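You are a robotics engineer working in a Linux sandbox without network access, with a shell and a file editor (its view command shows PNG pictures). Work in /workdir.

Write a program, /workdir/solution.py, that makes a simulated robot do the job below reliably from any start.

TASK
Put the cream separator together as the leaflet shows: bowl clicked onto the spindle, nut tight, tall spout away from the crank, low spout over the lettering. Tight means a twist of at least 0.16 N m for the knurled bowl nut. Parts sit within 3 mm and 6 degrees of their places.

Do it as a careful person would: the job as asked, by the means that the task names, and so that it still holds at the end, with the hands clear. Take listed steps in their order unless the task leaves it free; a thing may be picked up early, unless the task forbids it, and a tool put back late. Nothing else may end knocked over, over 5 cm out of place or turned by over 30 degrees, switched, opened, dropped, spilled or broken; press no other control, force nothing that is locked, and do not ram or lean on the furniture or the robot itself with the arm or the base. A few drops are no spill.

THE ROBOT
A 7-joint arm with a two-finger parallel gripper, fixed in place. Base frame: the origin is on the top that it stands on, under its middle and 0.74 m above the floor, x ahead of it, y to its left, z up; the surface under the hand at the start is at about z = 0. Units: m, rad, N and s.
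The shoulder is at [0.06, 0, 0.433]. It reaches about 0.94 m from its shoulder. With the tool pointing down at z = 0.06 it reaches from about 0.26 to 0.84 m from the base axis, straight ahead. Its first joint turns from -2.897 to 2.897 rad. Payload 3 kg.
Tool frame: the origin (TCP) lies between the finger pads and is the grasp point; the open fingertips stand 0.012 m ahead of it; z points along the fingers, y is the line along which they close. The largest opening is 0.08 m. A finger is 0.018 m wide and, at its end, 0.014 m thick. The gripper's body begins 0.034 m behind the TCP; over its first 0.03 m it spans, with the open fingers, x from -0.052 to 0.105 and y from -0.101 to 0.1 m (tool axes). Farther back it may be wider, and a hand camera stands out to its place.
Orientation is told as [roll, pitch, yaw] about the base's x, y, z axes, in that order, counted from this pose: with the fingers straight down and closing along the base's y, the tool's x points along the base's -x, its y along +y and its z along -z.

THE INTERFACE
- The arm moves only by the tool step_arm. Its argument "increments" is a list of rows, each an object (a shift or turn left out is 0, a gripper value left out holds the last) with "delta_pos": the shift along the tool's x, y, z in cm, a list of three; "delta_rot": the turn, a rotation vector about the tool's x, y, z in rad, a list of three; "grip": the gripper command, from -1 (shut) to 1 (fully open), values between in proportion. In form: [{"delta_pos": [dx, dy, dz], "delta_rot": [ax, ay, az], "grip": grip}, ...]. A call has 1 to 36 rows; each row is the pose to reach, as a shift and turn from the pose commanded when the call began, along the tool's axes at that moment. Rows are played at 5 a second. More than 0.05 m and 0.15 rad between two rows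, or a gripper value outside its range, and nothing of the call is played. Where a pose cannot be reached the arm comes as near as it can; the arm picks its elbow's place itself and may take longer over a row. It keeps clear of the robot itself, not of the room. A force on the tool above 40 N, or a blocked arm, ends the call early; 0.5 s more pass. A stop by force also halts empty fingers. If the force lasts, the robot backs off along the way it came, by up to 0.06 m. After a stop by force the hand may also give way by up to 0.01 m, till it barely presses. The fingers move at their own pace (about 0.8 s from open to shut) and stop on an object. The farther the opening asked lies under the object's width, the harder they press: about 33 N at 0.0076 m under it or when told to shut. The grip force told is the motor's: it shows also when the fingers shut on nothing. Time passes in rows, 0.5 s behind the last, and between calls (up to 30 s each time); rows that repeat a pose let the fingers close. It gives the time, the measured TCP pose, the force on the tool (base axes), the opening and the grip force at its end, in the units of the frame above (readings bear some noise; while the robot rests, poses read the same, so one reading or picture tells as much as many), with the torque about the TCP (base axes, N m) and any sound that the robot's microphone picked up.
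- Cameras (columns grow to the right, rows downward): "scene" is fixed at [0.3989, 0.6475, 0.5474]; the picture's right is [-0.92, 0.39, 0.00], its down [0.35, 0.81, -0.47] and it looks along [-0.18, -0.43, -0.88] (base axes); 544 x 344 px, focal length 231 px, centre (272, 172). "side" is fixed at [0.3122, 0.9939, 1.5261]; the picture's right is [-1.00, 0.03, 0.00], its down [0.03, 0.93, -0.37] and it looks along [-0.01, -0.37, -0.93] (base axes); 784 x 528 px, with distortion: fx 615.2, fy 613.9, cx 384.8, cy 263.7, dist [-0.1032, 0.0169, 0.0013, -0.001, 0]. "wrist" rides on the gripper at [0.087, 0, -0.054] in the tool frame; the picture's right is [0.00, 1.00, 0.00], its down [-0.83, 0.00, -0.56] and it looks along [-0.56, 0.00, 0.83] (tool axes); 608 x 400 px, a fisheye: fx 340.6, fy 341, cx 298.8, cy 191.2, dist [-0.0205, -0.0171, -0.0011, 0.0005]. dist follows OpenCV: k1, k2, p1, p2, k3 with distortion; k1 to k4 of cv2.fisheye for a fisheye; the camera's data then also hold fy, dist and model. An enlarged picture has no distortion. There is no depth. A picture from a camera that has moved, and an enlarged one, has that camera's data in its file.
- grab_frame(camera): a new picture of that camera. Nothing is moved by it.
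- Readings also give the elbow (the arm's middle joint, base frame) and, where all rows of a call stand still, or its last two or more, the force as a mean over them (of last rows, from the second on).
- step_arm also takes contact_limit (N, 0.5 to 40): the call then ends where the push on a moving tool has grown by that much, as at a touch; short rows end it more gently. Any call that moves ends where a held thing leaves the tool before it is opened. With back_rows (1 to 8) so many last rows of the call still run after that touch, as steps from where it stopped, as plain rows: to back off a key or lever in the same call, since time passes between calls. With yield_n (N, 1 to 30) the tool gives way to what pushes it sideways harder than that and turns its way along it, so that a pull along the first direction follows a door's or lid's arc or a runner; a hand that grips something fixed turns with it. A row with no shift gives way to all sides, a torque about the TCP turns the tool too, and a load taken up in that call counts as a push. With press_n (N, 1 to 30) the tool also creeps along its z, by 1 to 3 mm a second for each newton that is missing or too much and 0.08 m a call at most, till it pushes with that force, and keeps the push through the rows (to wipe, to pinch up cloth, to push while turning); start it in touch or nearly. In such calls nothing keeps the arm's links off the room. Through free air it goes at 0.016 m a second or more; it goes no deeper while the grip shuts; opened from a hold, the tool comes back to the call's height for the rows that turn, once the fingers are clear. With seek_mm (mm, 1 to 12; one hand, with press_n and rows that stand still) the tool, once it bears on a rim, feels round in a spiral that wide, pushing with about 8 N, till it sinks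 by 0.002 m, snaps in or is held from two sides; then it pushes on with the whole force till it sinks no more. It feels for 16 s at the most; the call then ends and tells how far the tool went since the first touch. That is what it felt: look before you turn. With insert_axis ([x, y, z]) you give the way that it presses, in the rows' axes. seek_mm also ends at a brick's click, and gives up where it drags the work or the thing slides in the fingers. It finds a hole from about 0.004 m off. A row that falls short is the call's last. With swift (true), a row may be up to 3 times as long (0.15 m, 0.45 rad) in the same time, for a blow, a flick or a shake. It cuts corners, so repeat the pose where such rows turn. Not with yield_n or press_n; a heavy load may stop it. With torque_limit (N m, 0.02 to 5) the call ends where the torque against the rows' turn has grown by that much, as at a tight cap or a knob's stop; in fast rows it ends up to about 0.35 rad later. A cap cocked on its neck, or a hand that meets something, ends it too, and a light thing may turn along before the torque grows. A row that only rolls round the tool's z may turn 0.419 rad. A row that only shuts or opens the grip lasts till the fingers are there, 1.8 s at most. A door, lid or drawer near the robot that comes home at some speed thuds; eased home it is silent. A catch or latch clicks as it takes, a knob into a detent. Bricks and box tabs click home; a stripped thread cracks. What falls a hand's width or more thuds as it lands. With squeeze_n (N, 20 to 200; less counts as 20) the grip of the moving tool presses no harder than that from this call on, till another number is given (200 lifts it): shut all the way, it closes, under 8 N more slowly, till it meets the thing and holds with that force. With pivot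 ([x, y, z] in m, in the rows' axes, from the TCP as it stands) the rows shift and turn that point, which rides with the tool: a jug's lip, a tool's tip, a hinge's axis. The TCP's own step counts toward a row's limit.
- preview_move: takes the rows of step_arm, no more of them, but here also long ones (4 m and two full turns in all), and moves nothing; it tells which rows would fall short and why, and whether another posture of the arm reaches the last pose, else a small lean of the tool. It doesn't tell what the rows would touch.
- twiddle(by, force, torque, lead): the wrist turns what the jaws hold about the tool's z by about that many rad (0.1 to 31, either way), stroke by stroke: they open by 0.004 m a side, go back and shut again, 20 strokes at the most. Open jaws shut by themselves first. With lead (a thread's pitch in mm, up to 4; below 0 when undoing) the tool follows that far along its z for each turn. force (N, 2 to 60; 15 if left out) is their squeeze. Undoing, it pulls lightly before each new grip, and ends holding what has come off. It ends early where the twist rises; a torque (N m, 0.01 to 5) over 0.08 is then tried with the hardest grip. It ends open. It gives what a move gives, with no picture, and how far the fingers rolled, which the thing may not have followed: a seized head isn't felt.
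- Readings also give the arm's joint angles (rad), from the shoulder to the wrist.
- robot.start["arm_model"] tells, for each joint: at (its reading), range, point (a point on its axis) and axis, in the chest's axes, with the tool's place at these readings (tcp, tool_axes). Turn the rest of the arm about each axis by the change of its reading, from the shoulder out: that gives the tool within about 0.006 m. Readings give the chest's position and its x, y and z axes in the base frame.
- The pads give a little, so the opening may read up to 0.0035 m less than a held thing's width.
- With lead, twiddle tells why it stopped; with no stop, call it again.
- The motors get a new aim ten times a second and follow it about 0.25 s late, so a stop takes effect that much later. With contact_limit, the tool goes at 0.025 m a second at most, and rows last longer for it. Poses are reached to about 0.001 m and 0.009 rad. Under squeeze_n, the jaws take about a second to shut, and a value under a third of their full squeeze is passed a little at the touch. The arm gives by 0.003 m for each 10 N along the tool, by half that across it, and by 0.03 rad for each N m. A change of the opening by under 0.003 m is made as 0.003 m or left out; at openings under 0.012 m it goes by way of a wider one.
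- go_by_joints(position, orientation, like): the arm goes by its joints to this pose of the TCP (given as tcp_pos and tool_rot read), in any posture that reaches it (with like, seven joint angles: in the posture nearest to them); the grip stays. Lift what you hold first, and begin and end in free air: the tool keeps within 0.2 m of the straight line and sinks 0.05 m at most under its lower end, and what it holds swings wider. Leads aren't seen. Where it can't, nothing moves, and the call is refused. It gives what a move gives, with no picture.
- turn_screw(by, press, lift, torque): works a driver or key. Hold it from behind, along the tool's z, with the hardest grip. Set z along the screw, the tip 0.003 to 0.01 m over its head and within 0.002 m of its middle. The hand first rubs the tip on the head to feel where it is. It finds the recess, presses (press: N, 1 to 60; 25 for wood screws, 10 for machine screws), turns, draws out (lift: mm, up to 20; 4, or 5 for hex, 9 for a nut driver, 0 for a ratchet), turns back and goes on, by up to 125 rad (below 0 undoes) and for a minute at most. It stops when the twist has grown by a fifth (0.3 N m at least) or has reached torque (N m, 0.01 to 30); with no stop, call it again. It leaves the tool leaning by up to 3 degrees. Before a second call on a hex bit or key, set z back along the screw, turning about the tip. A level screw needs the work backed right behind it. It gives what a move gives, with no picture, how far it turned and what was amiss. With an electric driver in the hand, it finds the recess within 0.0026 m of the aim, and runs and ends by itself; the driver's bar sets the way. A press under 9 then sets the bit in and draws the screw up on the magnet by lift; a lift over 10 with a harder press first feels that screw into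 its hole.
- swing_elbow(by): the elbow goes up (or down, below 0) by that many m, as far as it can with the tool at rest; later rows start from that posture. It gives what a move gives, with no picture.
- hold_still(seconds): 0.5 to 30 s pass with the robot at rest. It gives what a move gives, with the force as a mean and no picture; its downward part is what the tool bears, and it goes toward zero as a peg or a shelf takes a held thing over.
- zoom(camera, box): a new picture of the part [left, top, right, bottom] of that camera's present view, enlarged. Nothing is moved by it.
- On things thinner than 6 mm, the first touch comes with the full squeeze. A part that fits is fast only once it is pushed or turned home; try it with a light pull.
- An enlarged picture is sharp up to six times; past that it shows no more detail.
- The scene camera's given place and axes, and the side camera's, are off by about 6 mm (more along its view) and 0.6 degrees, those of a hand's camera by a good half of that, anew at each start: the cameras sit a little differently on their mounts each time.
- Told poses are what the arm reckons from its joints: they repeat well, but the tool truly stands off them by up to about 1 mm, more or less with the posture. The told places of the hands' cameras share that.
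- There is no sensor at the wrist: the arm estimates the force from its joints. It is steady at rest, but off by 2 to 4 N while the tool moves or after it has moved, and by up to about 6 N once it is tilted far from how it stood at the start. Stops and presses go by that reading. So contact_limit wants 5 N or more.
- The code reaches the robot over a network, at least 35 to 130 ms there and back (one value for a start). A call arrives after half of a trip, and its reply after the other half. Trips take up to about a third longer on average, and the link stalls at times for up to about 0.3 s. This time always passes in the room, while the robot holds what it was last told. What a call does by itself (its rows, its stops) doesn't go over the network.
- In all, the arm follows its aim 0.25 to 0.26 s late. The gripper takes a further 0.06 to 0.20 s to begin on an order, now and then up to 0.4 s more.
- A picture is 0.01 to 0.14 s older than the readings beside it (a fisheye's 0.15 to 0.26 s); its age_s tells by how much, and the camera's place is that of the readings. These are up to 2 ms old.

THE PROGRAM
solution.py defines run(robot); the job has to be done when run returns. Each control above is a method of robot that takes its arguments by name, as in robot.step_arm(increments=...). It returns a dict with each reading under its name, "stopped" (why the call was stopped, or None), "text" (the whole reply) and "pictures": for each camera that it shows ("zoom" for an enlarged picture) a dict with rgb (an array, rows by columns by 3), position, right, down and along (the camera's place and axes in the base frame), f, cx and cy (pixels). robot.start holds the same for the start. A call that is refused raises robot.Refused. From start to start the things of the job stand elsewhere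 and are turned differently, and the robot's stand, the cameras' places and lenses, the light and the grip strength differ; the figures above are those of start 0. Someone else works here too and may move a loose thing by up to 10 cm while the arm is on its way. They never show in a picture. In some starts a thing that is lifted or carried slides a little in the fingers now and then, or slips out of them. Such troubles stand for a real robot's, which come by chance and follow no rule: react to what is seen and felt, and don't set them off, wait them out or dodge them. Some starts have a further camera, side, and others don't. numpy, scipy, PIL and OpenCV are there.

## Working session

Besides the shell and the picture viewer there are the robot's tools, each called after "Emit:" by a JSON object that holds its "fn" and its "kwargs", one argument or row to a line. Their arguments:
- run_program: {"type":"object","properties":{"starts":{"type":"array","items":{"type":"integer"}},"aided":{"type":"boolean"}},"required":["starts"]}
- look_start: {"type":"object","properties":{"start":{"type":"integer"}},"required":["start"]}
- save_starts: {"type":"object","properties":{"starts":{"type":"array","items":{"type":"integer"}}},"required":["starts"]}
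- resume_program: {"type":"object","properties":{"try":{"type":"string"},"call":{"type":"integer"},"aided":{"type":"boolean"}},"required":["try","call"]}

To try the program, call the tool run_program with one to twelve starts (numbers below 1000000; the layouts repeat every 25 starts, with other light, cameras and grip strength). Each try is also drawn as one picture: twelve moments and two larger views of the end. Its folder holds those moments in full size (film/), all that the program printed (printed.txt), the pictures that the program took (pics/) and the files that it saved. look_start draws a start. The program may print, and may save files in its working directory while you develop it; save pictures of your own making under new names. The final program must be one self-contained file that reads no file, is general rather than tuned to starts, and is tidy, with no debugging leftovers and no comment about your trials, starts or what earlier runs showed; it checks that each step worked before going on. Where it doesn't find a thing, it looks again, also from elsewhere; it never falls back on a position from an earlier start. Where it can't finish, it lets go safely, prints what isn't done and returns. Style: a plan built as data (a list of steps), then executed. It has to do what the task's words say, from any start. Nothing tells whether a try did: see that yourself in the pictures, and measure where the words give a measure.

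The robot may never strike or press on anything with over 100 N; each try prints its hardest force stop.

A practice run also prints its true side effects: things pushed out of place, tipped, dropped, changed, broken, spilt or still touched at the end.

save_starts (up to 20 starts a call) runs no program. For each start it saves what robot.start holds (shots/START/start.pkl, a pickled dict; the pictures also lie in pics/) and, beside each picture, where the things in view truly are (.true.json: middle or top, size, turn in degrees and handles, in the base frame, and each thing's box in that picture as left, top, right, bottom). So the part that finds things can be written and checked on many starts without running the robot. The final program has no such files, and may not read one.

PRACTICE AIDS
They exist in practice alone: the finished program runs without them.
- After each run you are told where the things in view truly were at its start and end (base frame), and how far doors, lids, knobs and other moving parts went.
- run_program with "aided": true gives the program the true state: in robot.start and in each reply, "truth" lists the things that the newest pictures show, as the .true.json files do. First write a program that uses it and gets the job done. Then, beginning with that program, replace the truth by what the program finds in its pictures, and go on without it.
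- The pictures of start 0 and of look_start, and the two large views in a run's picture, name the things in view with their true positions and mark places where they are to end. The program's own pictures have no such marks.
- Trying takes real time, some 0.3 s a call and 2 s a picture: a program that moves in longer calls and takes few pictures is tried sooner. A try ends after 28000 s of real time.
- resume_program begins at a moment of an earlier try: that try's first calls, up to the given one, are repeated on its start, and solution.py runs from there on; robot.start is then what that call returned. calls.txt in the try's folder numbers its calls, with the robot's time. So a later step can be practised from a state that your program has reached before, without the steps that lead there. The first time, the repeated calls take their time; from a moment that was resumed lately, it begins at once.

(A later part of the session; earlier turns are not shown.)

```bash
cd /workdir && sed -n 1,270p src/j_job.py
```

```text
# ---------------------------------------------------------------- doing it

class Job:
    def __init__(self, robot):
        self.arm = Arm(robot)
        self.kinematics = self.arm.kinematics
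        self.scene = self.planner = None
        self.held = self.origin = None       # the hold on the part between the pads, and where that was taken
        self.astray = None                   # a part that has left the hand and has not been seen since
        self.surveys = self.attempts = 0     # attempts at the seat with the present hold

    @property
    def carried(self):
        return Thing(self.held.shape, self.arm.pose @ self.held.pose.inverse)

    @property
    def load(self):
        """The hand and what it holds, in tool axes."""
        return [Thing(hand(round(self.arm.gap, 2)), Pose())] + ([self.carried.at(self.held.pose.inverse)] if self.held else [])

    @property
    def remaining(self):
        return PLAN[len(self.scene.stack) - 1:] if self.scene else PLAN

    # ----- getting about

    def check_hold(self):
        if self.held and not self.arm.gripping:
            self.astray, self.held = self.carried, None
            raise Trouble("it slipped out of the fingers")

    def glide(self, *goals, **options):
        """Moves the tool; says why it was stopped, if it was."""
        stopped = self.arm.glide(*goals, **options)
        self.check_hold()
        return stopped

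    def reach(self, *goals, **options):
        """Moves the tool through free air; says whether it got to the last goal."""
        for _ in range(3):
            stopped = self.glide(*goals, **options)
            if stopped not in (None, SHORT):
                self.glide(self.arm.aim.shifted(UP * 0.03), contact_limit=10)
                raise Trouble(f"the arm was stopped: {stopped}")
            goals, miss = goals[-1:], apart(goals[-1], self.arm.pose)
            if miss < 0.003 or miss > 0.03:
                break
        return miss < 0.005

    def rise(self, by, **options):
        self.reach(self.arm.here.shifted(UP * by), **options)

    def cross(self, goal, by_joints):
        """Goes up and across to above the goal; says whether it got there."""
        arm, kinematics = self.arm, self.kinematics
        up, down = self.planner.route(arm.aim, arm.joints, goal, self.load, by_joints) or (None, None)
        if not up or not by_joints and any(map(kinematics.cramp, up + down)):
            return False
        if not by_joints:
            return self.reach(*(kinematics.forward(joints)[0] for joints in between(up[-1], down[-1], 0.1)))
        for joints in waypoints(up) + waypoints([up[-1], down[-1]], 0.6) + waypoints(down[:0:-1] or down):
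            try:
                stopped = arm.swing_to(joints)
            except arm.robot.Refused:
                stopped = arm.glide(kinematics.forward(joints)[0])
            self.check_hold()
            if stopped not in (None, SHORT):
                raise Trouble(f"the arm was stopped: {stopped}")
        return norm((arm.pose.p - goal.p)[:2]) < 0.016

    def gets_to(self, goal, onward=0.0):
        """Goes up, across and down again, in a posture in which the arm can go `onward` farther down."""
        arm, bottom = self.arm, goal.shifted(-UP * onward)
        if not any(self.cross(goal, by_joints) and self.planner.may_descend(arm.pose, arm.joints, bottom)
                   for by_joints in (False, True)):
            return False
        slow = np.arange(min(arm.aim.p[2] - goal.p[2], 0.09), 0.004, -0.013)
        return apart(arm.aim, goal) < 0.002 or self.reach(*(goal.shifted(UP * height) for height in slow), goal)

    def move(self, goal, onward=0.0):
        if not self.gets_to(goal, onward):
            raise Trouble("there is no clear way for the arm")

    # ----- looking

    def over(self, point, height):
        """The tool pose for looking down on the table round the point."""
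        slant = math.atan2(max(0.03, norm(point[:2]) - 0.52), height)
        return self.arm.aimed(point, height / math.cos(slant), self.kinematics.azimuth(point), 0.47 - slant, 0.47)

    def move_over(self, point, height, aside=0.0):
        """Takes the camera over the point, or so many rad to one side, as nearly as the arm can get there."""
        pose, outward = self.over(point, height), heading(self.kinematics.azimuth(point))
        leans = sorted((0, 0.3, -0.3, 0.55, -0.55), key=lambda lean: abs(lean - aside))
        if not any(self.gets_to(pose.turned(outward * lean, point)) for lean in leans):
            raise Trouble("the arm finds no place to look from")

    def view_over(self, point, half, height, aside=0.0):
        self.move_over(point, height, aside)
        return self.arm.look(point, half)

    def find_housing(self):
        """Finds the housing, and from several sides of it the true seat of the camera."""
        arm, first = self.arm, self.kinematics.azimuth(self.arm.pose.p)
        arm.set_gap(0.08)
        for azimuth in first + np.array([0, -0.5, 0.5, -1, 1]):
            arm.travel(self.over(0.5 * heading(azimuth), 0.6))
            housing = housing_in(arm.look())
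            if housing and housing.score > 0.55:
                break
        else:
            raise Trouble("the housing is not to be seen")
        views, pad_views = [], []
        for distance, yaw, tilt, off in ((0.34, -1.5, 0.55, 0.45), (0.35, -1.2, 0, 0.6), (0.31, 0, 0.3, 0.3), (0.48, 0.3, 0, 0.35),
                                         (0.35, 1.5, 0, 0.6), (0.33, 1.5, 0.55, 0.7), (0.32, 3.1, -0.1, 0.4)):
            pose = arm.aimed(housing.middle, distance, self.kinematics.azimuth(housing.middle) + yaw, tilt, off)
            if arm.travel(pose):
                views.append(arm.look(housing.cloud, 0.015))
                if len(views) % 2:
                    pad_views.append(arm.look(arm.pose(PADS.sketch), 0.012))
        doubt = spread(0.006, 0.005, 0.015, 0.03)
        housing = max((housing.at(upright(housing.pose.p, housing.pose.yaw + yaw)) for yaw in circle(4)),
                      key=lambda turned: sum(fit(turned, [view], doubt).score for view in views[::2]))
        arm.correction, housing = calibrate(housing, views, pad_views)
        self.scene = Scene(housing)
        self.planner = Planner(self.kinematics, self.scene)

    def find_leaflet(self):
        """Finds where the leaflet stands behind the mat, so that the arm can keep off it."""
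        frame, fits = self.scene.mat.pose, []
        spots = self.scene.spots(frame([0, 0.22, 0]), 0.66, 0.12, 0.006)
        for x, y in ((0.29, 0.26), (0.35, 0.1), (-0.29, 0.26), (-0.35, 0.1)):
            self.rise(max(0.0, 0.42 - self.arm.pose.p[2]))
            self.move_over(frame([x, y, 0.05]), 0.54)
            view, near = self.arm.look(), spots[abs(frame.inverse(spots)[:, 0] - x) < 0.35] * [1, 1, 0]
            guesses = distinct(scan(LEAFLET, 0, frame.yaw + np.arange(-0.5, 0.5, 0.04), view, near, 0.004), 5)
            fits += [fit(guess, [view], spread(0.006, 0.001, 0.005, 0.04)) for guess in guesses]
            if any(thing.score > 0.4 for thing in fits):
                break
        self.scene.fixtures += distinct(fits, 1)

    def take_stock(self, views, spots):
        """Brings the list of loose things up to date; a spout is seen from above, where nothing hides its tube."""
        scene = self.scene
        for thing in scene.take_stock([step.shape for step in self.remaining] + [HOLDER], views, spots):
            if thing.shape in SPOUTS:
                view, others = [self.view_over(thing.middle, 0.13, 0.33)], scene.things(thing)
                scene.update(thing, best_spin(fit(thing, view, spread(0.003, 0.003, 0.05), others), view, others))

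    def survey(self):
        """Looks along the whole table for the loose parts, each time from other places."""
        frame, count = self.scene.mat.pose, 5 + self.surveys % 3
        across, height = (0.02, -0.06, 0.1)[self.surveys % 3], (0.52, 0.46, 0.42)[self.surveys % 3]
        self.surveys += 1
        self.arm.set_gap(0.08)
        views = [self.view_over(frame([x, across, 0]), 0.52 * height, height) for x in np.linspace(0.44, -0.44, count)]
        self.take_stock(views, self.scene.spots(frame([0, 0.04, 0]), 0.62, 0.28))

    def look_round(self, part):
        """Looks for what has moved round the part's place; and for the part, if it is missing, on top of other things too."""
        scene, point = self.scene, part.middle * [1, 1, 0]
        self.rise(0.03)
        self.arm.set_gap(0.08)
        self.take_stock([self.view_over(point, 0.2, 0.46)], scene.spots(point, 0.16, 0.16))
        if len(scene.loose_like(part.shape)) < sum(step.shape is part.shape for step in self.remaining):
            spots = scene.perches(point, 0.13)
            views = [self.view_over(point + UP * spots[:, 2].max(), 0.12, 0.3, aside) for aside in (0.3, -0.3)]
            scene.loose += scene.rummage(part.shape, views, spots)

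    def inspect(self, thing):
        """The thing as seen from where the hand is now; None where too little of it is in view."""
        others, view = self.scene.things(thing), self.arm.look(thing.sketch, 0.02)
        if len(view.outline(thing, others)[0]) < 40:
            return None
        seen = fit(thing, [view], spread(0.004, 0.003, 0.06, 0.05), others)
        if seen.score < 0.6:
            seen = max(seen, fit(thing, [view], spread(0.01, 0.005, 0.15, 0.2), others), key=lambda t: t.score)
        seen.score -= max(0, colour_miss(seen, [view], others) - 0.25)
        if seen.pose.tilt > 1 and abs(self.scene.height(seen.cloud)) < 0.005:
            seen = self.scene.grounded(seen, view)
        return like_spun(seen, thing)

    def in_hand(self):
        """Measures how the part sits between the pads."""
        tool, part = self.arm.pose, self.carried
        views = [self.arm.look(part.pose(part.shape.solids[0].surface(12 * MM)), 0.014)]
        slips = [np.r_[size * axis, 0, 0, 0] for size, axis in zip((0.002, 0.0005, 0.002), tool.R.T)]
        twists = [size * np.r_[np.cross(axis, part.middle - tool.p), axis] for size, axis in zip((0.02, 0.08, 0.03), tool.R.T)]
        doubt = np.array(slips + twists)
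        seen = fit(part, views, doubt, self.scene.stack)
        if seen.score < 0.65:
            seen = max(seen, fit(part, views, 3 * doubt, self.scene.stack), key=lambda t: t.score)
        if part.shape in SPOUTS:
            views.append(self.arm.look(part.sketch))
            if len(views[1].outline(Thing(TUBES[part.shape], seen.pose), [seen])[0]) > 25:
                seen = best_spin(seen, views, self.scene.stack, 0.25)
        if seen.score > 0.35:
            self.held = replace(self.held, pose=like_spun(seen, part).pose.inverse @ tool)

    # ----- taking a part

    def look_closely(self, part, gripper):
        """Corrects the places of the part and of what stands close to it or to the gripper."""
        scene = self.scene
        near = [thing for thing in scene.loose if thing is not part
                and min(room(gripper, [thing], COLUMN[:5]), room(part, [thing]) + 0.008) < 0.015]
        for thing in near + [part]:
            seen = self.inspect(thing)
            if seen and seen.score > 0.45:
                seen = scene.update(thing, seen)
            elif thing is part or seen and seen.score < 0.2 and not scene.doubted(thing):
                scene.loose.remove(thing)
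                scene.mirages.append(thing)
                self.look_round(thing)
                raise Trouble("things are not where they were")
        return seen

    def hover_at(self, part, hold):
        above = hover(part, hold)
        self.move(above, above.p[2] - (part.pose @ hold.pose).p[2])

    def approach(self, part, seat=None):
        """Hovers over the part, ready to take it; gives it with the hold, or None if the hand has no room."""
        scene, planner = self.scene, self.planner
        for second_look in (False, True, True):
            part = scene.update(part, squared_up(part))
            hold = planner.any_grasp(part, seat)
            if second_look and not hold:
                break
            gripper = Thing(hand(hold.opening), part.pose @ hold.pose) if hold else Thing(hand(0.08), Pose(part.middle, TOOL_DOWN))
            planner.tried.append(gripper.pose)
            self.arm.set_gap(hold.opening if hold else 0.08)
            in_sight = hold and planner.in_sight(part, hold)
            if in_sight:
                self.hover_at(part, hold)
            else:
                self.move_over(part.middle, 0.3)
            part = self.look_closely(part, gripper)
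            if hold and planner.pick_cost(part, hold) < np.inf:
                if not in_sight:
                    self.hover_at(part, hold)
                return part, hold
        return None

    def choose(self, step):
        """Hovers over a part for the step, or else over one that keeps the hand from it."""
        scene, seat = self.scene, self.berth(step)
        if not scene.loose_like(step.shape):
            self.survey()
        if not scene.loose_like(step.shape):
            self.astray = Thing(step.shape, self.seat(step))
            raise Trouble("it is not to be seen on the table")
        self.planner.hemmed_in = []
        for part in sorted(scene.loose_like(step.shape), key=lambda thing: -thing.score):
            if part in scene.loose and (found := self.approach(part, seat)):
                return found
        part = scene.loose_like(step.shape)[0]
        if not scene.on_stack(part):
            self.planner.hemmed_in = [part]
            for other in self.planner.in_the_way(part, seat):
                if other in scene.loose and (found := self.approach(other)):
                    return found
            self.shove(scene.loose_like(step.shape)[0])
        self.planner.tried.clear()
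        raise Trouble("there was no room for the hand round it")

    def shove(self, part):
        """Pushes the part gently out of a corner, if there is a way."""
```

```bash
cd /workdir && sed -n 271,530p src/j_job.py
```

```text
        start, end = self.planner.shove(part) or (None, None)
        if start:
            self.arm.set_gap(0)
            self.move(start.shifted(UP * 0.03), 0.03)
            if self.lower(start, 0.002, contact_limit=6):
                self.glide(end, contact_limit=8, pace=0.005)
                self.reach(self.arm.aim.shifted(0.004 * unit(start.p - end.p)))
            self.scene.loose.remove(part)
            self.look_round(part.shifted((end.p - start.p) / 2))

    def pick(self, step):
        arm, (part, hold) = self.arm, self.choose(step)
        tool = part.pose @ hold.pose
        self.reach(tool.shifted((arm.aim.p - tool.p) * UP), tool.shifted(UP * 0.022), pace=0.012)
        if not self.lower(tool, 0.002, hold.grip.feel * MM, contact_limit=6):
            self.look_round(part)
            raise Trouble("the fingers met something on the way down")
        shift = self.planner.way_out(part, Thing(hand(hold.width), tool))
        arm.close(hold.grip.force)
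        if not (arm.gripping and -0.004 < arm.gap - hold.width < 0.003):
            arm.set_gap(hold.opening)
            self.look_round(part)
            raise Trouble("the fingers did not close on it as they should")
        self.scene.loose.remove(part)
        self.held, self.origin, self.attempts = hold, part.pose.shifted(shift), 0
        if shift.any():
            self.reach(arm.aim.shifted(UP * 0.002), arm.aim.shifted(UP * 0.002 + shift), pace=0.005)
        self.rise(0.04, pace=0.011)
        self.in_hand()

    # ----- setting a part down

    def seat(self, step):
        housing, base = self.scene.stack[0].pose, next(thing.pose for thing in self.scene.stack if thing.shape is step.onto)
        mouth = base(UP * (housing.p[2] + step.entry * MM - base.p[2]))
        return upright([*mouth[:2], housing.p[2] + step.seat * MM], housing.yaw + math.radians(step.yaw or 0))

    def berth(self, step, yaws=None):
        yaws = [0] if step.yaw is not None else circle(12) if yaws is None else yaws
        return Berth([self.seat(step) @ upright([0, 0, 0], yaw) for yaw in yaws], step.slide * MM,
                     0.1 if step.finish == "tighten" else STEEPEST + 0.1)

    def holding(self, pose):
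        """The tool's pose that puts the held part at this one."""
        return pose @ self.held.pose

    def lower(self, goal, within, beyond=0.0, **feel):
        """Goes straight down to the goal's height, or to a touch `beyond` it; says whether the tool got within so much."""
        for _ in range(5):
            before = self.arm.pose.p[2]
            self.glide(self.arm.aim.shifted(UP * (goal.p[2] - beyond - self.arm.aim.p[2])), **feel)
            if self.arm.pose.p[2] < goal.p[2] + within:
                return True
            if self.arm.pose.p[2] > before - 0.001:
                break
        return False

    def let_go(self):
        self.arm.set_gap(self.held.release)
        self.astray, self.held = self.carried, None
        self.rise(0.055, pace=0.014)
        self.arm.set_gap(0.07)

    def park(self, seat=None):
        """Sets the held part down on a free place, such that it can be taken from there to the seat."""
        places = (self.planner.place(self.carried, self.held, berth)[1]
                  for berth in self.planner.berths(self.carried, seat) if berth is not seat)
        goal = next(filter(None, places), self.origin)
        over = goal.shifted(UP * 0.025)
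        self.move(self.holding(over), 0.025)
        self.in_hand()
        self.reach(self.holding(over), pace=0.012)
        self.lower(self.holding(goal), 0.002, 0.003, contact_limit=6, pace=0.003)
        self.let_go()
        part, self.astray = self.astray, None
        if abs(part.shape.rests - part.pose.tilt).min() < 0.3:
            self.scene.loose.append(part)
        else:
            self.look_round(part)

    def set_down_here(self):
        self.lower(self.arm.aim.shifted(-UP * self.scene.height(self.carried.cloud)), 0.002, contact_limit=6)
        self.let_go()

    def line_up(self, step):
        """Holds the part over its seat; gives the pose at which to let go, or None if the hold does not allow it."""
        seat, yaws = self.seat(step), None
        for _ in range(5):
            goal = self.planner.place(self.carried, self.held, self.berth(step, yaws))[1]
            if goal is None:
                if yaws is None:
                    return None
                yaws = None
                continue
            yaws, height = [goal.yaw - seat.yaw], seat.p[2] + (step.entry - step.seat + 22) * MM - goal.p[2]
            self.move(self.holding(goal.shifted(UP * height)), height)
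            self.in_hand()
            if apart(self.carried.pose, goal.shifted(UP * height)) < 0.006:
                return goal
        raise Trouble("it will not stay still in the fingers")

    def ease_down(self, goal, beyond=0.0):
        """Lowers the part to the goal's height, giving way to what guides it; says whether it got there."""
        return self.lower(self.holding(goal), 0.0025, beyond, pace=0.003, yield_n=3, contact_limit=10)

    def thread_on(self, step, goal):
        """Lowers a part over a stem or down a hole, and feels for the way if it catches."""
        beyond = 0.003 if goal.p[2] < self.seat(step).p[2] + MM else 0
        goal = goal.shifted(UP * step.travel * MM)
        if self.ease_down(goal, beyond):
            return True
        self.in_hand()
        if self.carried.pose.p[2] < goal.p[2] + 0.0025:
            return True
        self.arm.do("step_arm", increments=[{}] * 4, press_n=8, seek_mm=3, insert_axis=(-UP @ self.arm.pose.R).tolist())
        return self.ease_down(goal, beyond)

    def nest(self, goal):
        """Lowers a wide part into the rim under it, a little to this side or that if it catches, and centres it over the housing."""
        over, feel = goal.shifted(UP * 0.011), {"pace": 0.003, "contact_limit": 10}
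        centred = goal.shifted((self.scene.mat.pose.p - goal.p) * [1, 1, 0])
        for aside in [0] + [0.0014 * heading(2.4 * k) for k in range(7)]:
            if not self.lower(self.holding(over), 0.002, **feel):
                break
            self.in_hand()
            self.glide(self.holding(over.shifted(aside)), **feel)
            self.lower(self.holding(goal), 0.0025, **feel)
            self.in_hand()
            if self.carried.pose.tilt < 0.03 and self.carried.pose.p[2] < goal.p[2] + 0.0025:
                self.glide(self.holding(centred.shifted(UP * MM)), **feel)
                return self.lower(self.holding(centred), 0.0025, MM, contact_limit=6)
        return False

    def insert(self, step, goal):
        """Lowers the lined-up part to the goal, or else lifts it off again."""
        above = goal.shifted(UP * (self.seat(step).p[2] + (step.entry - step.seat + 6) * MM - goal.p[2]))
        self.reach(self.holding(above), pace=0.012)
        if not (self.nest(goal) if step.nests else self.thread_on(step, goal)):
            self.glide(self.arm.here.shifted(UP * (above.p[2] - self.carried.pose.p[2])), pace=0.006, yield_n=3)
            raise Trouble("it does not go down")

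    def click(self, step):
        """Presses the part down, each time harder, till it is heard to snap in."""
        for force in (14, 22, 30, 37):
            if not self.arm.heard_click:
                self.glide(self.arm.aim.shifted(-UP * 0.02), contact_limit=force, pace=0.003)
        if not self.arm.heard_click:
            self.rise(0.04, pace=0.005)
            raise Trouble("it does not click home")

    def tighten(self, step):
        """Runs the nut down till the twist rises with it on its seat; else takes it off again."""
        for _ in range(4):
            stopped = self.arm.do("twiddle", by=25, force=20, torque=TORQUE, lead=PITCH)
            if stopped:
                break
        if "twist" in (stopped or "") and self.carried.pose.p[2] < self.seat(step).p[2] + 0.003:
            return
        for _ in range(4):
            if self.arm.do("twiddle", by=-25, force=30, torque=2 * TORQUE, lead=-PITCH):
                break
        self.let_go()
        raise Trouble("it does not run down tight")

    def place(self, step):
        """Takes the held part to its seat; or sets it down again, if it is another or the hold won't do."""
        if self.held.shape is not step.shape:
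            return self.park()
        self.attempts += 1
        goal = self.line_up(step) if self.attempts < 3 else None
        if goal is None:
            return self.park(self.berth(step))
        self.arm.heard_click = False
        self.insert(step, goal)
        if step.finish:
            getattr(self, step.finish)(step)
        self.let_go()
        self.account_for(step, fastened=bool(step.finish))

    def account_for(self, step, fastened=False):
        """Finds out where the part went that left the hand: onto its seat, or elsewhere."""
        scene, part, seat = self.scene, self.astray, self.seat(step)
        if part.shape is not step.shape or norm((part.middle - seat.p)[:2]) > 0.1:
            self.astray = None
            return self.look_round(part)
        seated = part.at(upright(seat.p, part.pose.yaw if step.yaw is None else seat.yaw))
        azimuth, rim, views = self.kinematics.azimuth(seat.p), part.shape.bounds[1][1], []
        for pose in (self.over(seated.middle, 0.3) if part.shape in SPOUTS else None,
                     *(self.arm.aimed(seated.middle, 0.25, azimuth + yaw) for yaw in (0.0, 1.2))):
            if pose:
                self.gets_to(pose)
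            views.append(self.arm.look(np.vstack([seated.sketch, part.sketch]), 0.06 if part.shape in SPOUTS else 0.02))
            seen = max((fit(guess, views, spread(0.0015, 0.004, 0.03, 0.05), scene.stack) for guess in (seated, part)),
                       key=lambda thing: thing.score)
            if part.shape in SPOUTS:
                seen = best_spin(seen, views, scene.stack)
            off = seated.pose.inverse @ seen.pose
            good = (seen.score > 0.5 and norm(off.p[:2]) < (0.003 if step.onto is BOWL else 0.0023) and -0.005 < off.p[2] < 0.0022
                    and off.tilt < min(0.08, 0.0018 / rim) and (step.yaw is None or abs(off.yaw) < 0.07))
            if good:
                break
        self.astray = None
        if fastened or good and not step.finish:
            return scene.stack.append(seen if good else seated)
        if seen.score > 0.5 and off.p[2] > -0.005:
            if not step.finish and norm(off.p) < 0.005 and off.tilt < 0.1 and not self.planner.within_reach(seen):
                print(f"{step.name}: it may sit up to {norm(off.p) / MM:.0f} mm off, where the fingers cannot get at it")
                return scene.stack.append(seen)
            scene.loose.append(seen)
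            raise Trouble("it does not sit right")
        self.look_round(part)
        raise Trouble("it is not on its seat")

    def fit_part(self, step):
        """Works at the step till the part is seen on its seat."""
        self.planner.tried.clear()
        for _ in range(18):
            try:
                if self.astray:
                    self.account_for(step)
                elif self.held:
                    self.place(step)
                else:
                    self.pick(step)
            except (Trouble, self.arm.robot.Refused) as trouble:
                print(f"{step.name}: {trouble}")
            if step not in self.remaining:
                return
        raise Trouble(f"the {step.name} would not go on")

    def withdraw(self):
        """Sets down what is in the hand, and takes the hand clear."""
        for set_down in (self.park, self.park, self.set_down_here):
            try:
                if self.held:
                    set_down()
                return self.rise(max(0.0, 0.5 - self.arm.pose.p[2]))
            except (Trouble, self.arm.robot.Refused) as trouble:
                print(f"On withdrawing: {trouble}")


def run(robot):
    job = Job(robot)
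    try:
        job.find_housing()
        job.find_leaflet()
        job.survey()
        for step in PLAN:
            job.fit_part(step)
    except Exception as trouble:
        print(f"Stopped: {trouble}. Not done: {', '.join(step.name for step in job.remaining)}.")
    else:
        print("The separator is together.")
    job.withdraw()
```

```bash
cd /workdir && cat dev/hooks.py mk.sh dev/sub.py tmp/s60.py tmp/s61.py; cat dev/lib.py; ls runs | tail -30
```

```text
# ======== development hooks (never part of the final file)
import pickle, time, os, traceback
np.set_printoptions(precision=3, suppress=True, linewidth=200)
NAME = {v: k for k, v in list(globals().items()) if isinstance(v, Shape)}
TRUE = {'copper distributor':DISTRIBUTOR,'skimming disc':DISC,'brass top disc':TOP_DISC,'bowl hood':HOOD,'tall milk spout':TALL_SPOUT,'low cream spout':LOW_SPOUT,'float chamber':CHAMBER,'copper float':FLOAT,'milk tank':TANK,'tank stopper':STOPPER,'bowl bottom':BOWL}
LOG = dict(calls=0, views=[], truth=None, t0=time.time(), job=None)
def f1(v): return '[' + ' '.join(f'{x:.1f}' for x in v) + ']'
def desc(t):
    if t is None: return 'None'
    F = LOG['job'].scene.mat.pose if LOG['job'].scene else Pose()
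    s = f"{NAME.get(t.shape)} {f1(F.inverse(t.pose.p)*1000)} tilt {math.degrees(t.pose.tilt):.1f} yaw {math.degrees(wrap(t.pose.yaw-F.yaw)):.0f} s{t.score:.2f}"
    c = t.pose(t.shape.middle + [0.029 if t.shape in (TALL_SPOUT, LOW_SPOUT) else 0, 0, 0])
    xs = [x for x in LOG['truth'] or [] if TRUE.get(x['name']) is t.shape]
    if xs:
        x = min(xs, key=lambda x: norm(c - x['centre'])); s += f" err {f1((c - x['centre'])*1000)} true tilt {x['tilt']}"
    return s
class Proxy:
    def __init__(s, robot): s.r = robot; s.start = robot.start; s.Refused = robot.Refused
    def __getattr__(s, name):
        def call(**kw):
            LOG['calls'] += 1
            r = getattr(s.r, name)(**kw)
            if r.get('truth') is not None: LOG['truth'] = r['truth']
            if name not in ('zoom', 'grab_frame', 'preview_move', 'hold_still'):
                now = tool_pose(r); cmd = LOG.get('cmd')
                if name == 'step_arm' and cmd and not r['stopped']:
                    row = kw['increments'][-1]; cmd = cmd @ Pose(np.array(row.get('delta_pos', [0,0,0]))/100, turn(row.get('delta_rot', [0,0,0])))
                elif name == 'go_by_joints': cmd = tool_pose(dict(tcp_pos=kw['position'], tool_rot=kw['orientation']))
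                else: cmd = now
                LOG['cmd'] = cmd; E = f"e{f1((now.p-cmd.p)*1000)}r{norm(turn_of(now.R@cmd.R.T))*1000:.0f}"
                F = LOG['job'].scene.mat.pose if LOG['job'] and LOG['job'].scene else Pose()
                opt = {k: v for k, v in kw.items() if k not in ('increments', 'position', 'orientation', 'like')}
                extra = [l for l in r['text'].split('\n') if l.split(':')[0] not in ('mean force','mean moment','clock','tcp_pos','tool_rot','force','moment','finger_gap','finger_force','joint angles','elbow','chest position','chest axes','stops so far',"joints allow a turn about the tool's z of")]
                if not LOG.get('quiet'): print(f"    #{LOG['calls']} {name[:4]}{len(kw.get('increments', ''))} {opt or ''} t{r['clock']} p{f1(F.inverse(r['tcp_pos'])*1000)} {E} j{'%.2f,%.2f'%(r['joint angles'][2],r['joint angles'][4])} F{f1(r['force'])} g{r['finger_gap']*1000:.1f}/{r['finger_force']:.0f} {' '.join(extra).replace('the force on the tool changed by as much as was asked','touch').split('; the commanded pose')[0]}")
            return r
        return call
_vi = View.__init__
def _init(self, picture, corr, grip):
    _vi(self, picture, corr, grip); LOG['last'] = self; self.rgb = picture['rgb']; self.call = LOG['calls']
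    small = {k: v for k, v in picture.items() if k != 'rgb'}
    LOG['views'].append(dict(call=LOG['calls'], pic=small, corr=(corr.p, corr.R), tool=(grip.pose.p, grip.pose.R), gap=LOG['job'].arm.gap, truth=LOG['truth'])); self.rec = LOG['views'][-1]
View.__init__ = _init
def draw(v, t, others=()):
    im = (255*(v.rgb[..., ::-1]/255.)**0.8).astype(np.uint8).copy(); P, T = v.outline(t, others)
    if len(P):
        for u, s in zip(v.pixels(P), v.agreement(P, v.normals(P, T), 0.35*MM)): cv2.circle(im, (int(u[0]*8), int(u[1]*8)), 9, (0,255,0) if s > 0.5 else (255,0,255), -1, cv2.LINE_AA, 3)
    cv2.putText(im, f"{v.call} {NAME.get(t.shape)} {t.score:.2f}", (4, 20), 0, 0.7, (0,255,255), 2)
    cv2.imwrite(f"o{v.call:03d}_{NAME.get(t.shape)}.jpg", im)
pk = lambda t: t and (NAME[t.shape], t.pose.p, t.pose.R, t.score)
up = lambda t: t and Thing(globals()[t[0]], Pose(t[1], t[2]), t[3])
_fit = fit
def fit(thing, views, doubt, others=()):
    t = _fit(thing, views, doubt, others); who = traceback.extract_stack(limit=2)[0].name
    if who not in ('search', 'take_stock', '<genexpr>', 'calibrate', '<lambda>', 'matched', 'best_spin', 'rummage'):
        print(f"  {who}@{views[-1].call}: {desc(t)} moved {f1((t.middle-thing.middle)*1000)}"); draw(views[-1], t, others)
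        views[-1].rec.setdefault('fits', []).append(dict(who=who, prior=pk(thing), result=pk(t), doubt=doubt, others=[pk(o) for o in others]))
    return t
def traced(cls, name, show):
    old = getattr(cls, name)
    def new(self, *a, **k):
        t0 = time.time(); r = old(self, *a, **k); print(f"  {name} ({time.time()-t0:.1f}s): {show(self, r, *a)}"); return r
    setattr(cls, name, new)
traced(Job, 'find_housing', lambda j, r: f"{j.scene.mat.pose.p} {j.scene.mat.pose.yaw:.3f} corr {f1(j.arm.correction.p*1000)} {f1(turn_of(j.arm.correction.R)*1000)}")
traced(Job, 'survey', lambda j, r, *a: '\n     ' + '\n     '.join(desc(t) for t in j.scene.fixtures[2:] + j.scene.loose))
traced(Job, 'look_round', lambda j, r, *a: ' | '.join(desc(t) for t in j.scene.loose if norm((t.middle-a[0].middle)[:2]) < 0.16))
traced(Scene, 'rummage', lambda j, r, *a: [desc(t) for t in r])
def hdesc(part, h): return f"{NAME[h.shape]} grip {GRIPS[h.shape].index(h.grip)} z{h.pose.p[2]*1000:.0f} open {h.opening*1000:.0f} lean {math.degrees(angle_between(h.pose.axis, -UP)):.0f} tool tilt {math.degrees(angle_between((part.pose@h.pose).axis, -UP)):.0f}" if h else 'None'
traced(Planner, 'any_grasp', lambda p, r, part, *a: hdesc(part, r))
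traced(Planner, 'shove', lambda p, r, part: r and f"from {f1(p.scene.mat.pose.inverse(r[0].p)*1000)} to {f1(p.scene.mat.pose.inverse(r[1].p)*1000)}")
traced(Job, 'park', lambda j, r, *a: desc(j.scene.loose[-1]))
_bs = best_spin
def best_spin(thing, views, *a):
    t = _bs(thing, views, *a); others = a[0] if a else ()
    if traceback.extract_stack(limit=2)[0].name != 'search': print(f"  spin@{views[-1].call}: {desc(t)} was {math.degrees(wrap(t.pose.yaw-thing.pose.yaw)):.0f} off"); draw(views[-1], t, others)
    return t
_af = Job.account_for
def _account(self, step, **k):
    n = len(self.scene.stack); seat = self.seat(step); _af(self, step, **k)
    if len(self.scene.stack) > n:
        t = self.scene.stack[-1]; print("  seat", desc(t), "off", f1(seat.inverse(t.pose.p) * 1000)); draw(LOG['last'], t, self.scene.stack[:-1])
Job.account_for = _account
def state(j):
    s = j.scene
    return dict(calls=LOG['calls'], corr=(j.arm.correction.p, j.arm.correction.R), fixtures=[pk(t) for t in s.fixtures], stack=[pk(t) for t in s.stack], loose=[pk(t) for t in s.loose], mat=pk(s.mat), start=LOG['start'])
STATES = {}
_ji = Job.__init__
def _jinit(self, robot): LOG['job'] = self; _ji(self, robot)
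Job.__init__ = _jinit
_fp = Job.fit_part
def _fit_part(self, step):
    k = PLAN.index(step); STATES[k] = state(self); LOG['fails'] = 0
    print(f"== {k} {step.name} after call {LOG['calls']} real {time.time()-LOG['t0']:.0f}s")
    if k == 0 and 'after_survey' in globals(): after_survey(self)
    if k >= STOP: raise SystemExit
    try: return _fp(self, step)
    except Trouble: raise
    except Exception: print('Error', traceback.format_exc()[-900:]); raise
Job.fit_part = _fit_part
_run = run
def run(robot):
    robot = Proxy(robot); LOG['truth'] = robot.start.get('truth')
    try:
        if RESUME:
            S = pickle.load(open(f'/workdir/runs/{RESUME[0]}/states.pkl', 'rb'))[RESUME[1]]; now = robot.start
            robot.start = LOG['start'] = S['start']; job = Job(robot); LOG['calls'] = S['calls']
            job.arm.reading = now; job.arm.aim = job.arm.pose; job.arm.correction = Pose(*S['corr'])
            job.scene = s = Scene(up(S['mat'])); job.planner = Planner(job.kinematics, s)
            s.fixtures, s.stack, s.loose = ([up(t) for t in S[k]] for k in ('fixtures', 'stack', 'loose'))
            if len(s.fixtures) == 2: s.fixtures.insert(1, Thing(MAST, Pose()))
            s.pedestal, s.mast = s.fixtures[:2]
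            if 'hack' in globals(): hack(job)
            for step in PLAN[RESUME[1]:]: job.fit_part(step)
        else:
            LOG['start'] = {k: v for k, v in robot.start.items() if k != 'truth'}; _run(robot)
    except SystemExit: pass
    except Exception: print(traceback.format_exc()[-900:])
    finally:
        pickle.dump(STATES, open('states.pkl', 'wb')); pickle.dump(LOG['views'], open('views.pkl', 'wb'))
        print('-' * 1 + ' ' * 2000 + f"done real {time.time()-LOG['t0']:.0f}s")
#!/bin/bash
# mk.sh STOP [RUN STEP] : dev build; prints the call number to resume at
cd /workdir; (cat src/*.py dev/hooks.py; echo "STOP=$1"; if [ -n "$2" ]; then echo "RESUME=('$2',$3)"; else echo "RESUME=None"; fi; [ -n "$HACK" ] && cat $HACK) > solution.py
python3 -c "import ast;ast.parse(open('solution.py').read())"
[ -n "$2" ] && grep "^== $3 " runs/$2/printed.txt; true
def sub(f,a,b):
    f={'a':'a_geom','b':'b_shapes','c':'c_cam','d':'d_find','e':'e_kin','f':'f_arm','g':'g_scene','h':'h_plan','i':'i_grasp','j':'j_job'}.get(f,f)
    f=f if '/' in f else f'/workdir/src/{f}.py'
    s=open(f).read(); assert s.count(a)==1,(f,a,s.count(a)); open(f,'w').write(s.replace(a,b))
__name__='x'
exec(open('/workdir/dev/sim.py').read())
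import re
def at_step(run,K):
    job,rob=make(run); st=runstates(run)[K]; sc=job.scene
    sc.stack=[up(t) for t in st['stack']]; sc.loose=[up(t) for t in st['loose']]
    V=[v for v in pickle.load(open(f'/workdir/runs/{run}/views.pkl','rb')) if v['call']<=st['calls']][-1]
    rob.j=job.kinematics.solve(Pose(*V['tool'])); job.arm.reading=rob.read(); job.arm.aim=job.arm.pose
    return job,rob
job,rob=at_step('027_start12',16); sc=job.scene; P=job.planner; K=job.kinematics
print(sc.mat.pose.p, sc.mat.pose.yaw, rob.j, job.arm.pose.p)
for t in sc.loose: print('  ',NAME[t.shape],t.middle,round(math.degrees(t.pose.tilt)),round(math.degrees(bearing(t.pose.axis))))
part=sc.loose_like(STOPPER)[0]; part=sc.update(part,squared_up(part))
hold=P.any_grasp(part,job.berth(PLAN[16])); H=hover(part,hold); print(H.p,H.axis,K.solve(H),P.in_sight(part,hold))
load=job.load
for name,(pose,j) in (('start',(job.arm.aim,job.arm.joints)),('goal',(H,K.solve(H)))):
  print(name)
  for k in range(30):
    print(pose.p,j,'load %.3f fore %.3f'%(P.load_room(j,load),P.forearm_room(j)))
    r=P.step_up(pose,j,load,True)
    if not r: break
    pose,j=r
for bj in (False,True):
    r=P.route(job.arm.aim,job.arm.joints,H,load,bj); print(bj, r and [len(c) for c in r])
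exec(open('/workdir/dev/lib.py').read())
run='028_start37'; st=runstates(run)[16]; V=runviews(run)
sc=Scene(up(st['stack'][0])); sc.stack=[up(t) for t in st['stack']]; sc.loose=[up(t) for t in st['loose'] if t[0]=='HOLDER']
R=[r for r in V if 438<=r['call']<=446]; print([r['call'] for r in R]); vs=[rview(r) for r in R]
spots=sc.perches(sc.mat.pose.p,0.12); t0=time.time(); t=sc.rummage(STOPPER,vs[1:3],spots); print(time.time()-t0)
for f in sorted(sc.fits,key=lambda t:-t.score): print(f.middle,round(math.degrees(f.pose.tilt)),round(f.score,2),vs_truth(f,R[0]['truth']))
for i,v in enumerate(vs): cv2.imwrite(f'/workdir/tmp/r{i}.jpg',overlay(v,[t] if t else [],sc.stack))
mont('/workdir/tmp/m.jpg',4,400,[f'/workdir/tmp/r{i}.jpg' for i in range(len(vs))])
import glob,pickle,sys,time
sys.path.insert(0,'/workdir')
for f in sorted(glob.glob('/workdir/src/*.py')): exec(compile(open(f).read(),f,'exec'))
from mont import mont
np.set_printoptions(precision=3,suppress=True,linewidth=170)
def mkview(pic,corr=Pose(),gap=0.08):
    MOUNT=Pose([0.0866,0,-0.0536],np.array([[0,1,0],[-0.8276,0,-0.5613],[-0.5613,0,0.8276]]).T)
    v=View(pic,corr,Thing(hand(gap),told_camera(pic)@MOUNT.inverse)); v.rgb=pic['rgb']; 
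    v.gripper=Thing(Shape(*hand(gap).solids[:7]),v.gripper.pose)
    return v
def overlay(v,things,others=(),r=1.2,gamma=0.8):
    im=(255*(v.rgb[...,::-1]/255.)**gamma).astype(np.uint8).copy()
    for t in things:
        P,T=v.outline(t,[o for o in others if o is not t])
        if not len(P): continue
        a=v.agreement(P,v.normals(P,T),0.35*MM)
        for u,s in zip(v.pixels(P),a): cv2.circle(im,(int(u[0]*8),int(u[1]*8)),int(r*8),(0,255,0) if s>0.5 else (255,0,255),-1,cv2.LINE_AA,3)
    return im
def tune(make,x,pose,vs,steps=(3,1.5,0.7,0.3),names=None,others=()):
    x=np.array(x,float)
    for st in steps:
        f=lambda x: rate(Thing(make(x),pose),vs,others,tolerance=max(st*0.5,0.25)*MM)
        best=f(x)
        for it in range(4):
            imp=False
            for i in range(len(x)):
                for d in (-st,st):
                    y=x.copy(); y[i]+=d; s=f(y)
                    if s>best+1e-4: best,x,imp=s,y,True
            if not imp: break
    print(np.round(x,1),round(best,3)); return x
NAMES={'copper distributor':DISTRIBUTOR,'skimming disc':DISC,'brass top disc':TOP_DISC,'bowl hood':HOOD,'tall milk spout':TALL_SPOUT,'low cream spout':LOW_SPOUT,'float chamber':CHAMBER,'copper float':FLOAT,'milk tank':TANK,'tank stopper':STOPPER,'bowl bottom':BOWL,'nut':NUT,'holder':HOLDER,'leaflet':LEAFLET,'housing':HOUSING}
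NAME={v:k for k,v in NAMES.items()}
def centre(t): return t.pose(t.shape.middle+[0.029 if t.shape in (TALL_SPOUT,LOW_SPOUT) else 0,0,0])
def vs_truth(t,truth):
    c=[x for x in truth if x['name']==NAME[t.shape]]
    if not c: return None
    x=min(c,key=lambda x:norm(np.array(x['centre'])-centre(t)))
    return (centre(t)-x['centre'])*1000,math.degrees(t.pose.tilt)-x['tilt']
def unpack(d,corr):
    v=View(d['pic'],corr,Thing(Shape(*hand(0.08).solids[:6]),Pose(*d['tool']))); v.rgb=d['pic']['rgb']; return v
def load(f):
    D=pickle.load(open(f,'rb')); corr=Pose(*D['corr']); D['views']=[unpack(d,corr) for d in D['O']]; D['cal']=[unpack(d,corr) for d in D['V']]; D['housing']=Thing(HOUSING,Pose(*D['H'])); return D
SH={k:v for k,v in list(globals().items()) if isinstance(v,Shape)}
up=lambda t: t and Thing(SH[t[0]],Pose(t[1],t[2]),t[3])
def rview(r,corr=None):
    pic=dict(r['pic'],rgb=cv2.imdecode(r['pic']['png'],1) if 'png' in r['pic'] else cv2.imread(r['file'])[...,::-1].copy()); v=View(pic,corr or Pose(*r['corr']),Thing(Shape(*hand(r['gap']).solids[:7]),Pose(*r['tool']))); v.rgb=pic['rgb']; v.rec=r; return v
def runviews(run):
    V=pickle.load(open(f'/workdir/runs/{run}/views.pkl','rb')); F=sorted((f for f in glob.glob(f'/workdir/runs/{run}/pics/*.png') if not f.split('/')[-1].startswith('000_')),key=lambda f:int(f.split('/')[-1].split('_')[0]))
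    if len(F)==len(V)+1: F=F[1:]
    if len(F)!=len(V): print('pics',len(F),'views',len(V))
    return [dict(r,file=f) for r,f in zip(V,F+[None]*len(V))]
def runstates(run): return pickle.load(open(f'/workdir/runs/{run}/states.pkl','rb'))
024_start6
024_start8
024_start9
025_start17
026_start17
027_start10
027_start11
027_start12
027_start2
027_start4
027_start5
028_start31
028_start32
028_start33
028_start34
028_start37
028_start38
029_start37
030_start25
030_start26
030_start28
030_start35
030_start36
030_start39
030_start40
030_start41
030_start42
030_start43
030_start44
030_start62
```

```bash
cd /workdir && cat dev/sim.py; cat dev/brief.sh dev/step.sh
```

```text
# kinematic stand-in: whole job with perfect perception. sim.py RUN[:seed] ...
exec(open('/workdir/dev/lib.py').read())
class Refused(Exception): pass
class Fake:
    Refused=Refused
    def __init__(s,start): s.start=start; s.K=Kinematics(start); s.j=np.array(start['joint angles']); s.gap=0.08; s.force=0; s.n=0; s.worst=0; s.job=None; s.near=(1,'')
    def read(s,stopped=None,text=''):
        s.n+=1; P=s.K.forward(s.j)[0]; s.worst=max(s.worst,abs(s.j[2]))
        return {'tcp_pos':P.p,'tool_rot':Rotation.from_matrix(P.R@TOOL_DOWN).as_euler('xyz'),'joint angles':s.j,'finger_gap':s.gap,'finger_force':s.force,'stopped':stopped,'text':text}
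    def step_arm(s,increments,**k):
        P=s.K.forward(s.j)[0]; last=Pose()
        for row in increments:
            if 'grip' in row:
                s.gap,s.force=(row['grip']+1)*0.04,0
                if s.gap==0 and 'squeeze_n' in k: s.gap,s.force=s.job.lasthold.width,30
                continue
            d=Pose(np.array(row.get('delta_pos',[0,0,0]))/100,turn(row.get('delta_rot',[0,0,0])))
            assert norm(d.p-last.p)<0.05 and norm(turn_of(d.R@last.R.T))<0.15; last=d
            j=s.K.solve(P@d,s.j,0.0)
            if j is None: break
            s.j=j
        return s.read(text='heard: snap' if k.get('contact_limit')==14 else '')
    def go_by_joints(s,position,orientation,like): s.j=np.array(like); return s.read()
class SimJob(Job):
    def choose(s,step): part,hold=Job.choose(s,step); s.lasthold=hold; s.log.append(f"t{math.degrees(part.pose.tilt):.0f}{'' if part.shape is step.shape else NAME[part.shape][:5]}g{GRIPS[hold.shape].index(hold.grip)}/{math.degrees(angle_between((part.pose@hold.pose).axis,-UP)):.0f}") if part.pose.tilt>0.4 or part.shape is not step.shape else 0; return part,hold
    def inspect(s,thing): return Thing(thing.shape,thing.pose,0.9)
    def in_hand(s): pass
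    def click(s,step): pass
    def tighten(s,step): pass
    def nest(s,goal): return True
    def take_stock(s,views,spots):
        if s.fell: s.scene.loose.append(s.fell); s.fell=None
    def let_go(s):
        Job.let_go(s); p=s.astray
        if 0.3<p.pose.tilt<1: s.fell=p.at(upright([*p.pose.p[:2],s.scene.spots(p.pose.p,0,0)[0,2]]))
    def shove(s,part):
        r=s.planner.shove(part); s.log.append('shove' if r else 'noshove')
        if r: s.fell=part.shifted(r[1].p-r[0].p-0.008*unit(r[1].p-r[0].p))
        Job.shove(s,part)
    def account_for(s,step,fastened=False):
        seat=s.seat(step); m=seat(step.shape.middle); az=s.kinematics.azimuth(seat.p)
        if step.shape in SPOUTS and not s.gets_to(s.over(m,0.3)): s.log.append('noview')
        s.astray=None; s.scene.stack.append(Thing(step.shape,seat))
_rt=Planner.route
def route(p,start,joints,goal,load,bj):
    r=_rt(p,start,joints,goal,load,bj)
    if bj and not r: JOB.log.append('noroute')
    elif bj:
        off=max(norm((p.kinematics.forward(c[-1])[0].p-e.p)[:2]) for c,e in zip(r,(start,goal)))
        if off>0.005: JOB.log.append(f'aside{off*1000:.0f}/{min(p.load_room(j,load) for c in r for a,b in zip([c[0]]+waypoints(c),waypoints(c)) for j in between(a,b,0.05))*1000:.0f}')
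    return r
Planner.route=route
def toss(sc,t,rng,tilt):
    for _ in range(200):
        spot=sc.spots(t.middle+np.r_[rng.uniform(-.12,.12,2),0],0,0)[0]; q=sc.mat.pose.inverse(spot)
        n=t.at(resting(t.shape,tilt,rng.uniform(0,math.tau)).shifted(spot))
        if abs(q[0])<0.44 and -0.2<q[1]<0.2 and abs(sc.height(n.cloud))<0.001 and all(min(o.distance(n.cloud).min(),n.distance(o.cloud).min())>0.001 for o in sc.things(t) if norm(o.middle-n.middle)<o.shape.radius+n.shape.radius): return sc.update(t,n)
    return t
def make(arg):
    global JOB
    run,*seed=arg.split(':'); st=runstates(run)[0]; rob=Fake(st['start']); JOB=rob.job=job=SimJob(rob); job.log=[]; job.fell=None; job.arm.look=lambda *a:None
    job.scene=sc=Scene(up(st['stack'][0])); job.planner=Planner(job.kinematics,sc); sc.fixtures+=[up(t) for t in st['fixtures'][-1:]]; sc.loose=[up(t) for t in st['loose']]
    if seed:
        rng=np.random.default_rng(int(seed[0])); parts=[t for t in sc.loose if t.shape in GRIPS]
        for i in rng.permutation(len(parts))[:5]:
            t=parts[i]; toss(sc,t,rng,rng.choice(t.shape.rests) if t.shape is not STOPPER else t.shape.rests[0])
    return job,rob
if __name__=='__main__':
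  for arg in sys.argv[1:]:
    job,rob=make(arg); T=time.time(); print('##',arg)
    try:
        f=job.scene.mat.pose; job.rise(max(0,0.42-job.arm.pose.p[2])); job.move_over(f([0.29,0.26,0.05]),0.54); job.survey()
        for step in PLAN:
            n=rob.n; rob.worst=0; job.fit_part(step)
            if job.log or rob.worst>1.1 or rob.n-n>40: print('  ',step.name,*job.log,f'calls {rob.n-n} j3 {rob.worst:.1f}',flush=True)
            job.log=[]
    except Trouble as e: print('   FAILED',e,job.log[:6])
    print(f'   {time.time()-T:.0f}s',flush=True)
#!/bin/bash
# brief.sh RUN... : troubles, force stops and odd things per run
for r in "$@"; do echo "#### $r"; awk '/^== /{step=$0; next} /^[a-z][a-z0-9 ]*: /||/Trouble|Error|Refused/||/exceed|blocked|heard|fell short|left the/{ if(step!=""){print step; step=""} print substr($0,1,230)}' runs/$r/printed.txt | uniq -c | sed 's/^ *1 //'; done
#!/bin/bash
# step.sh RUN K [N] : first N lines of step K
awk -v k="$2" '/^== /{on=($2==k)} on' /workdir/runs/$1/printed.txt | sed 's/ e\[[^]]*\]r[0-9]*//; s/ true tilt/ tt/' | head -${3:-40} | cut -c1-${4:-175}
```

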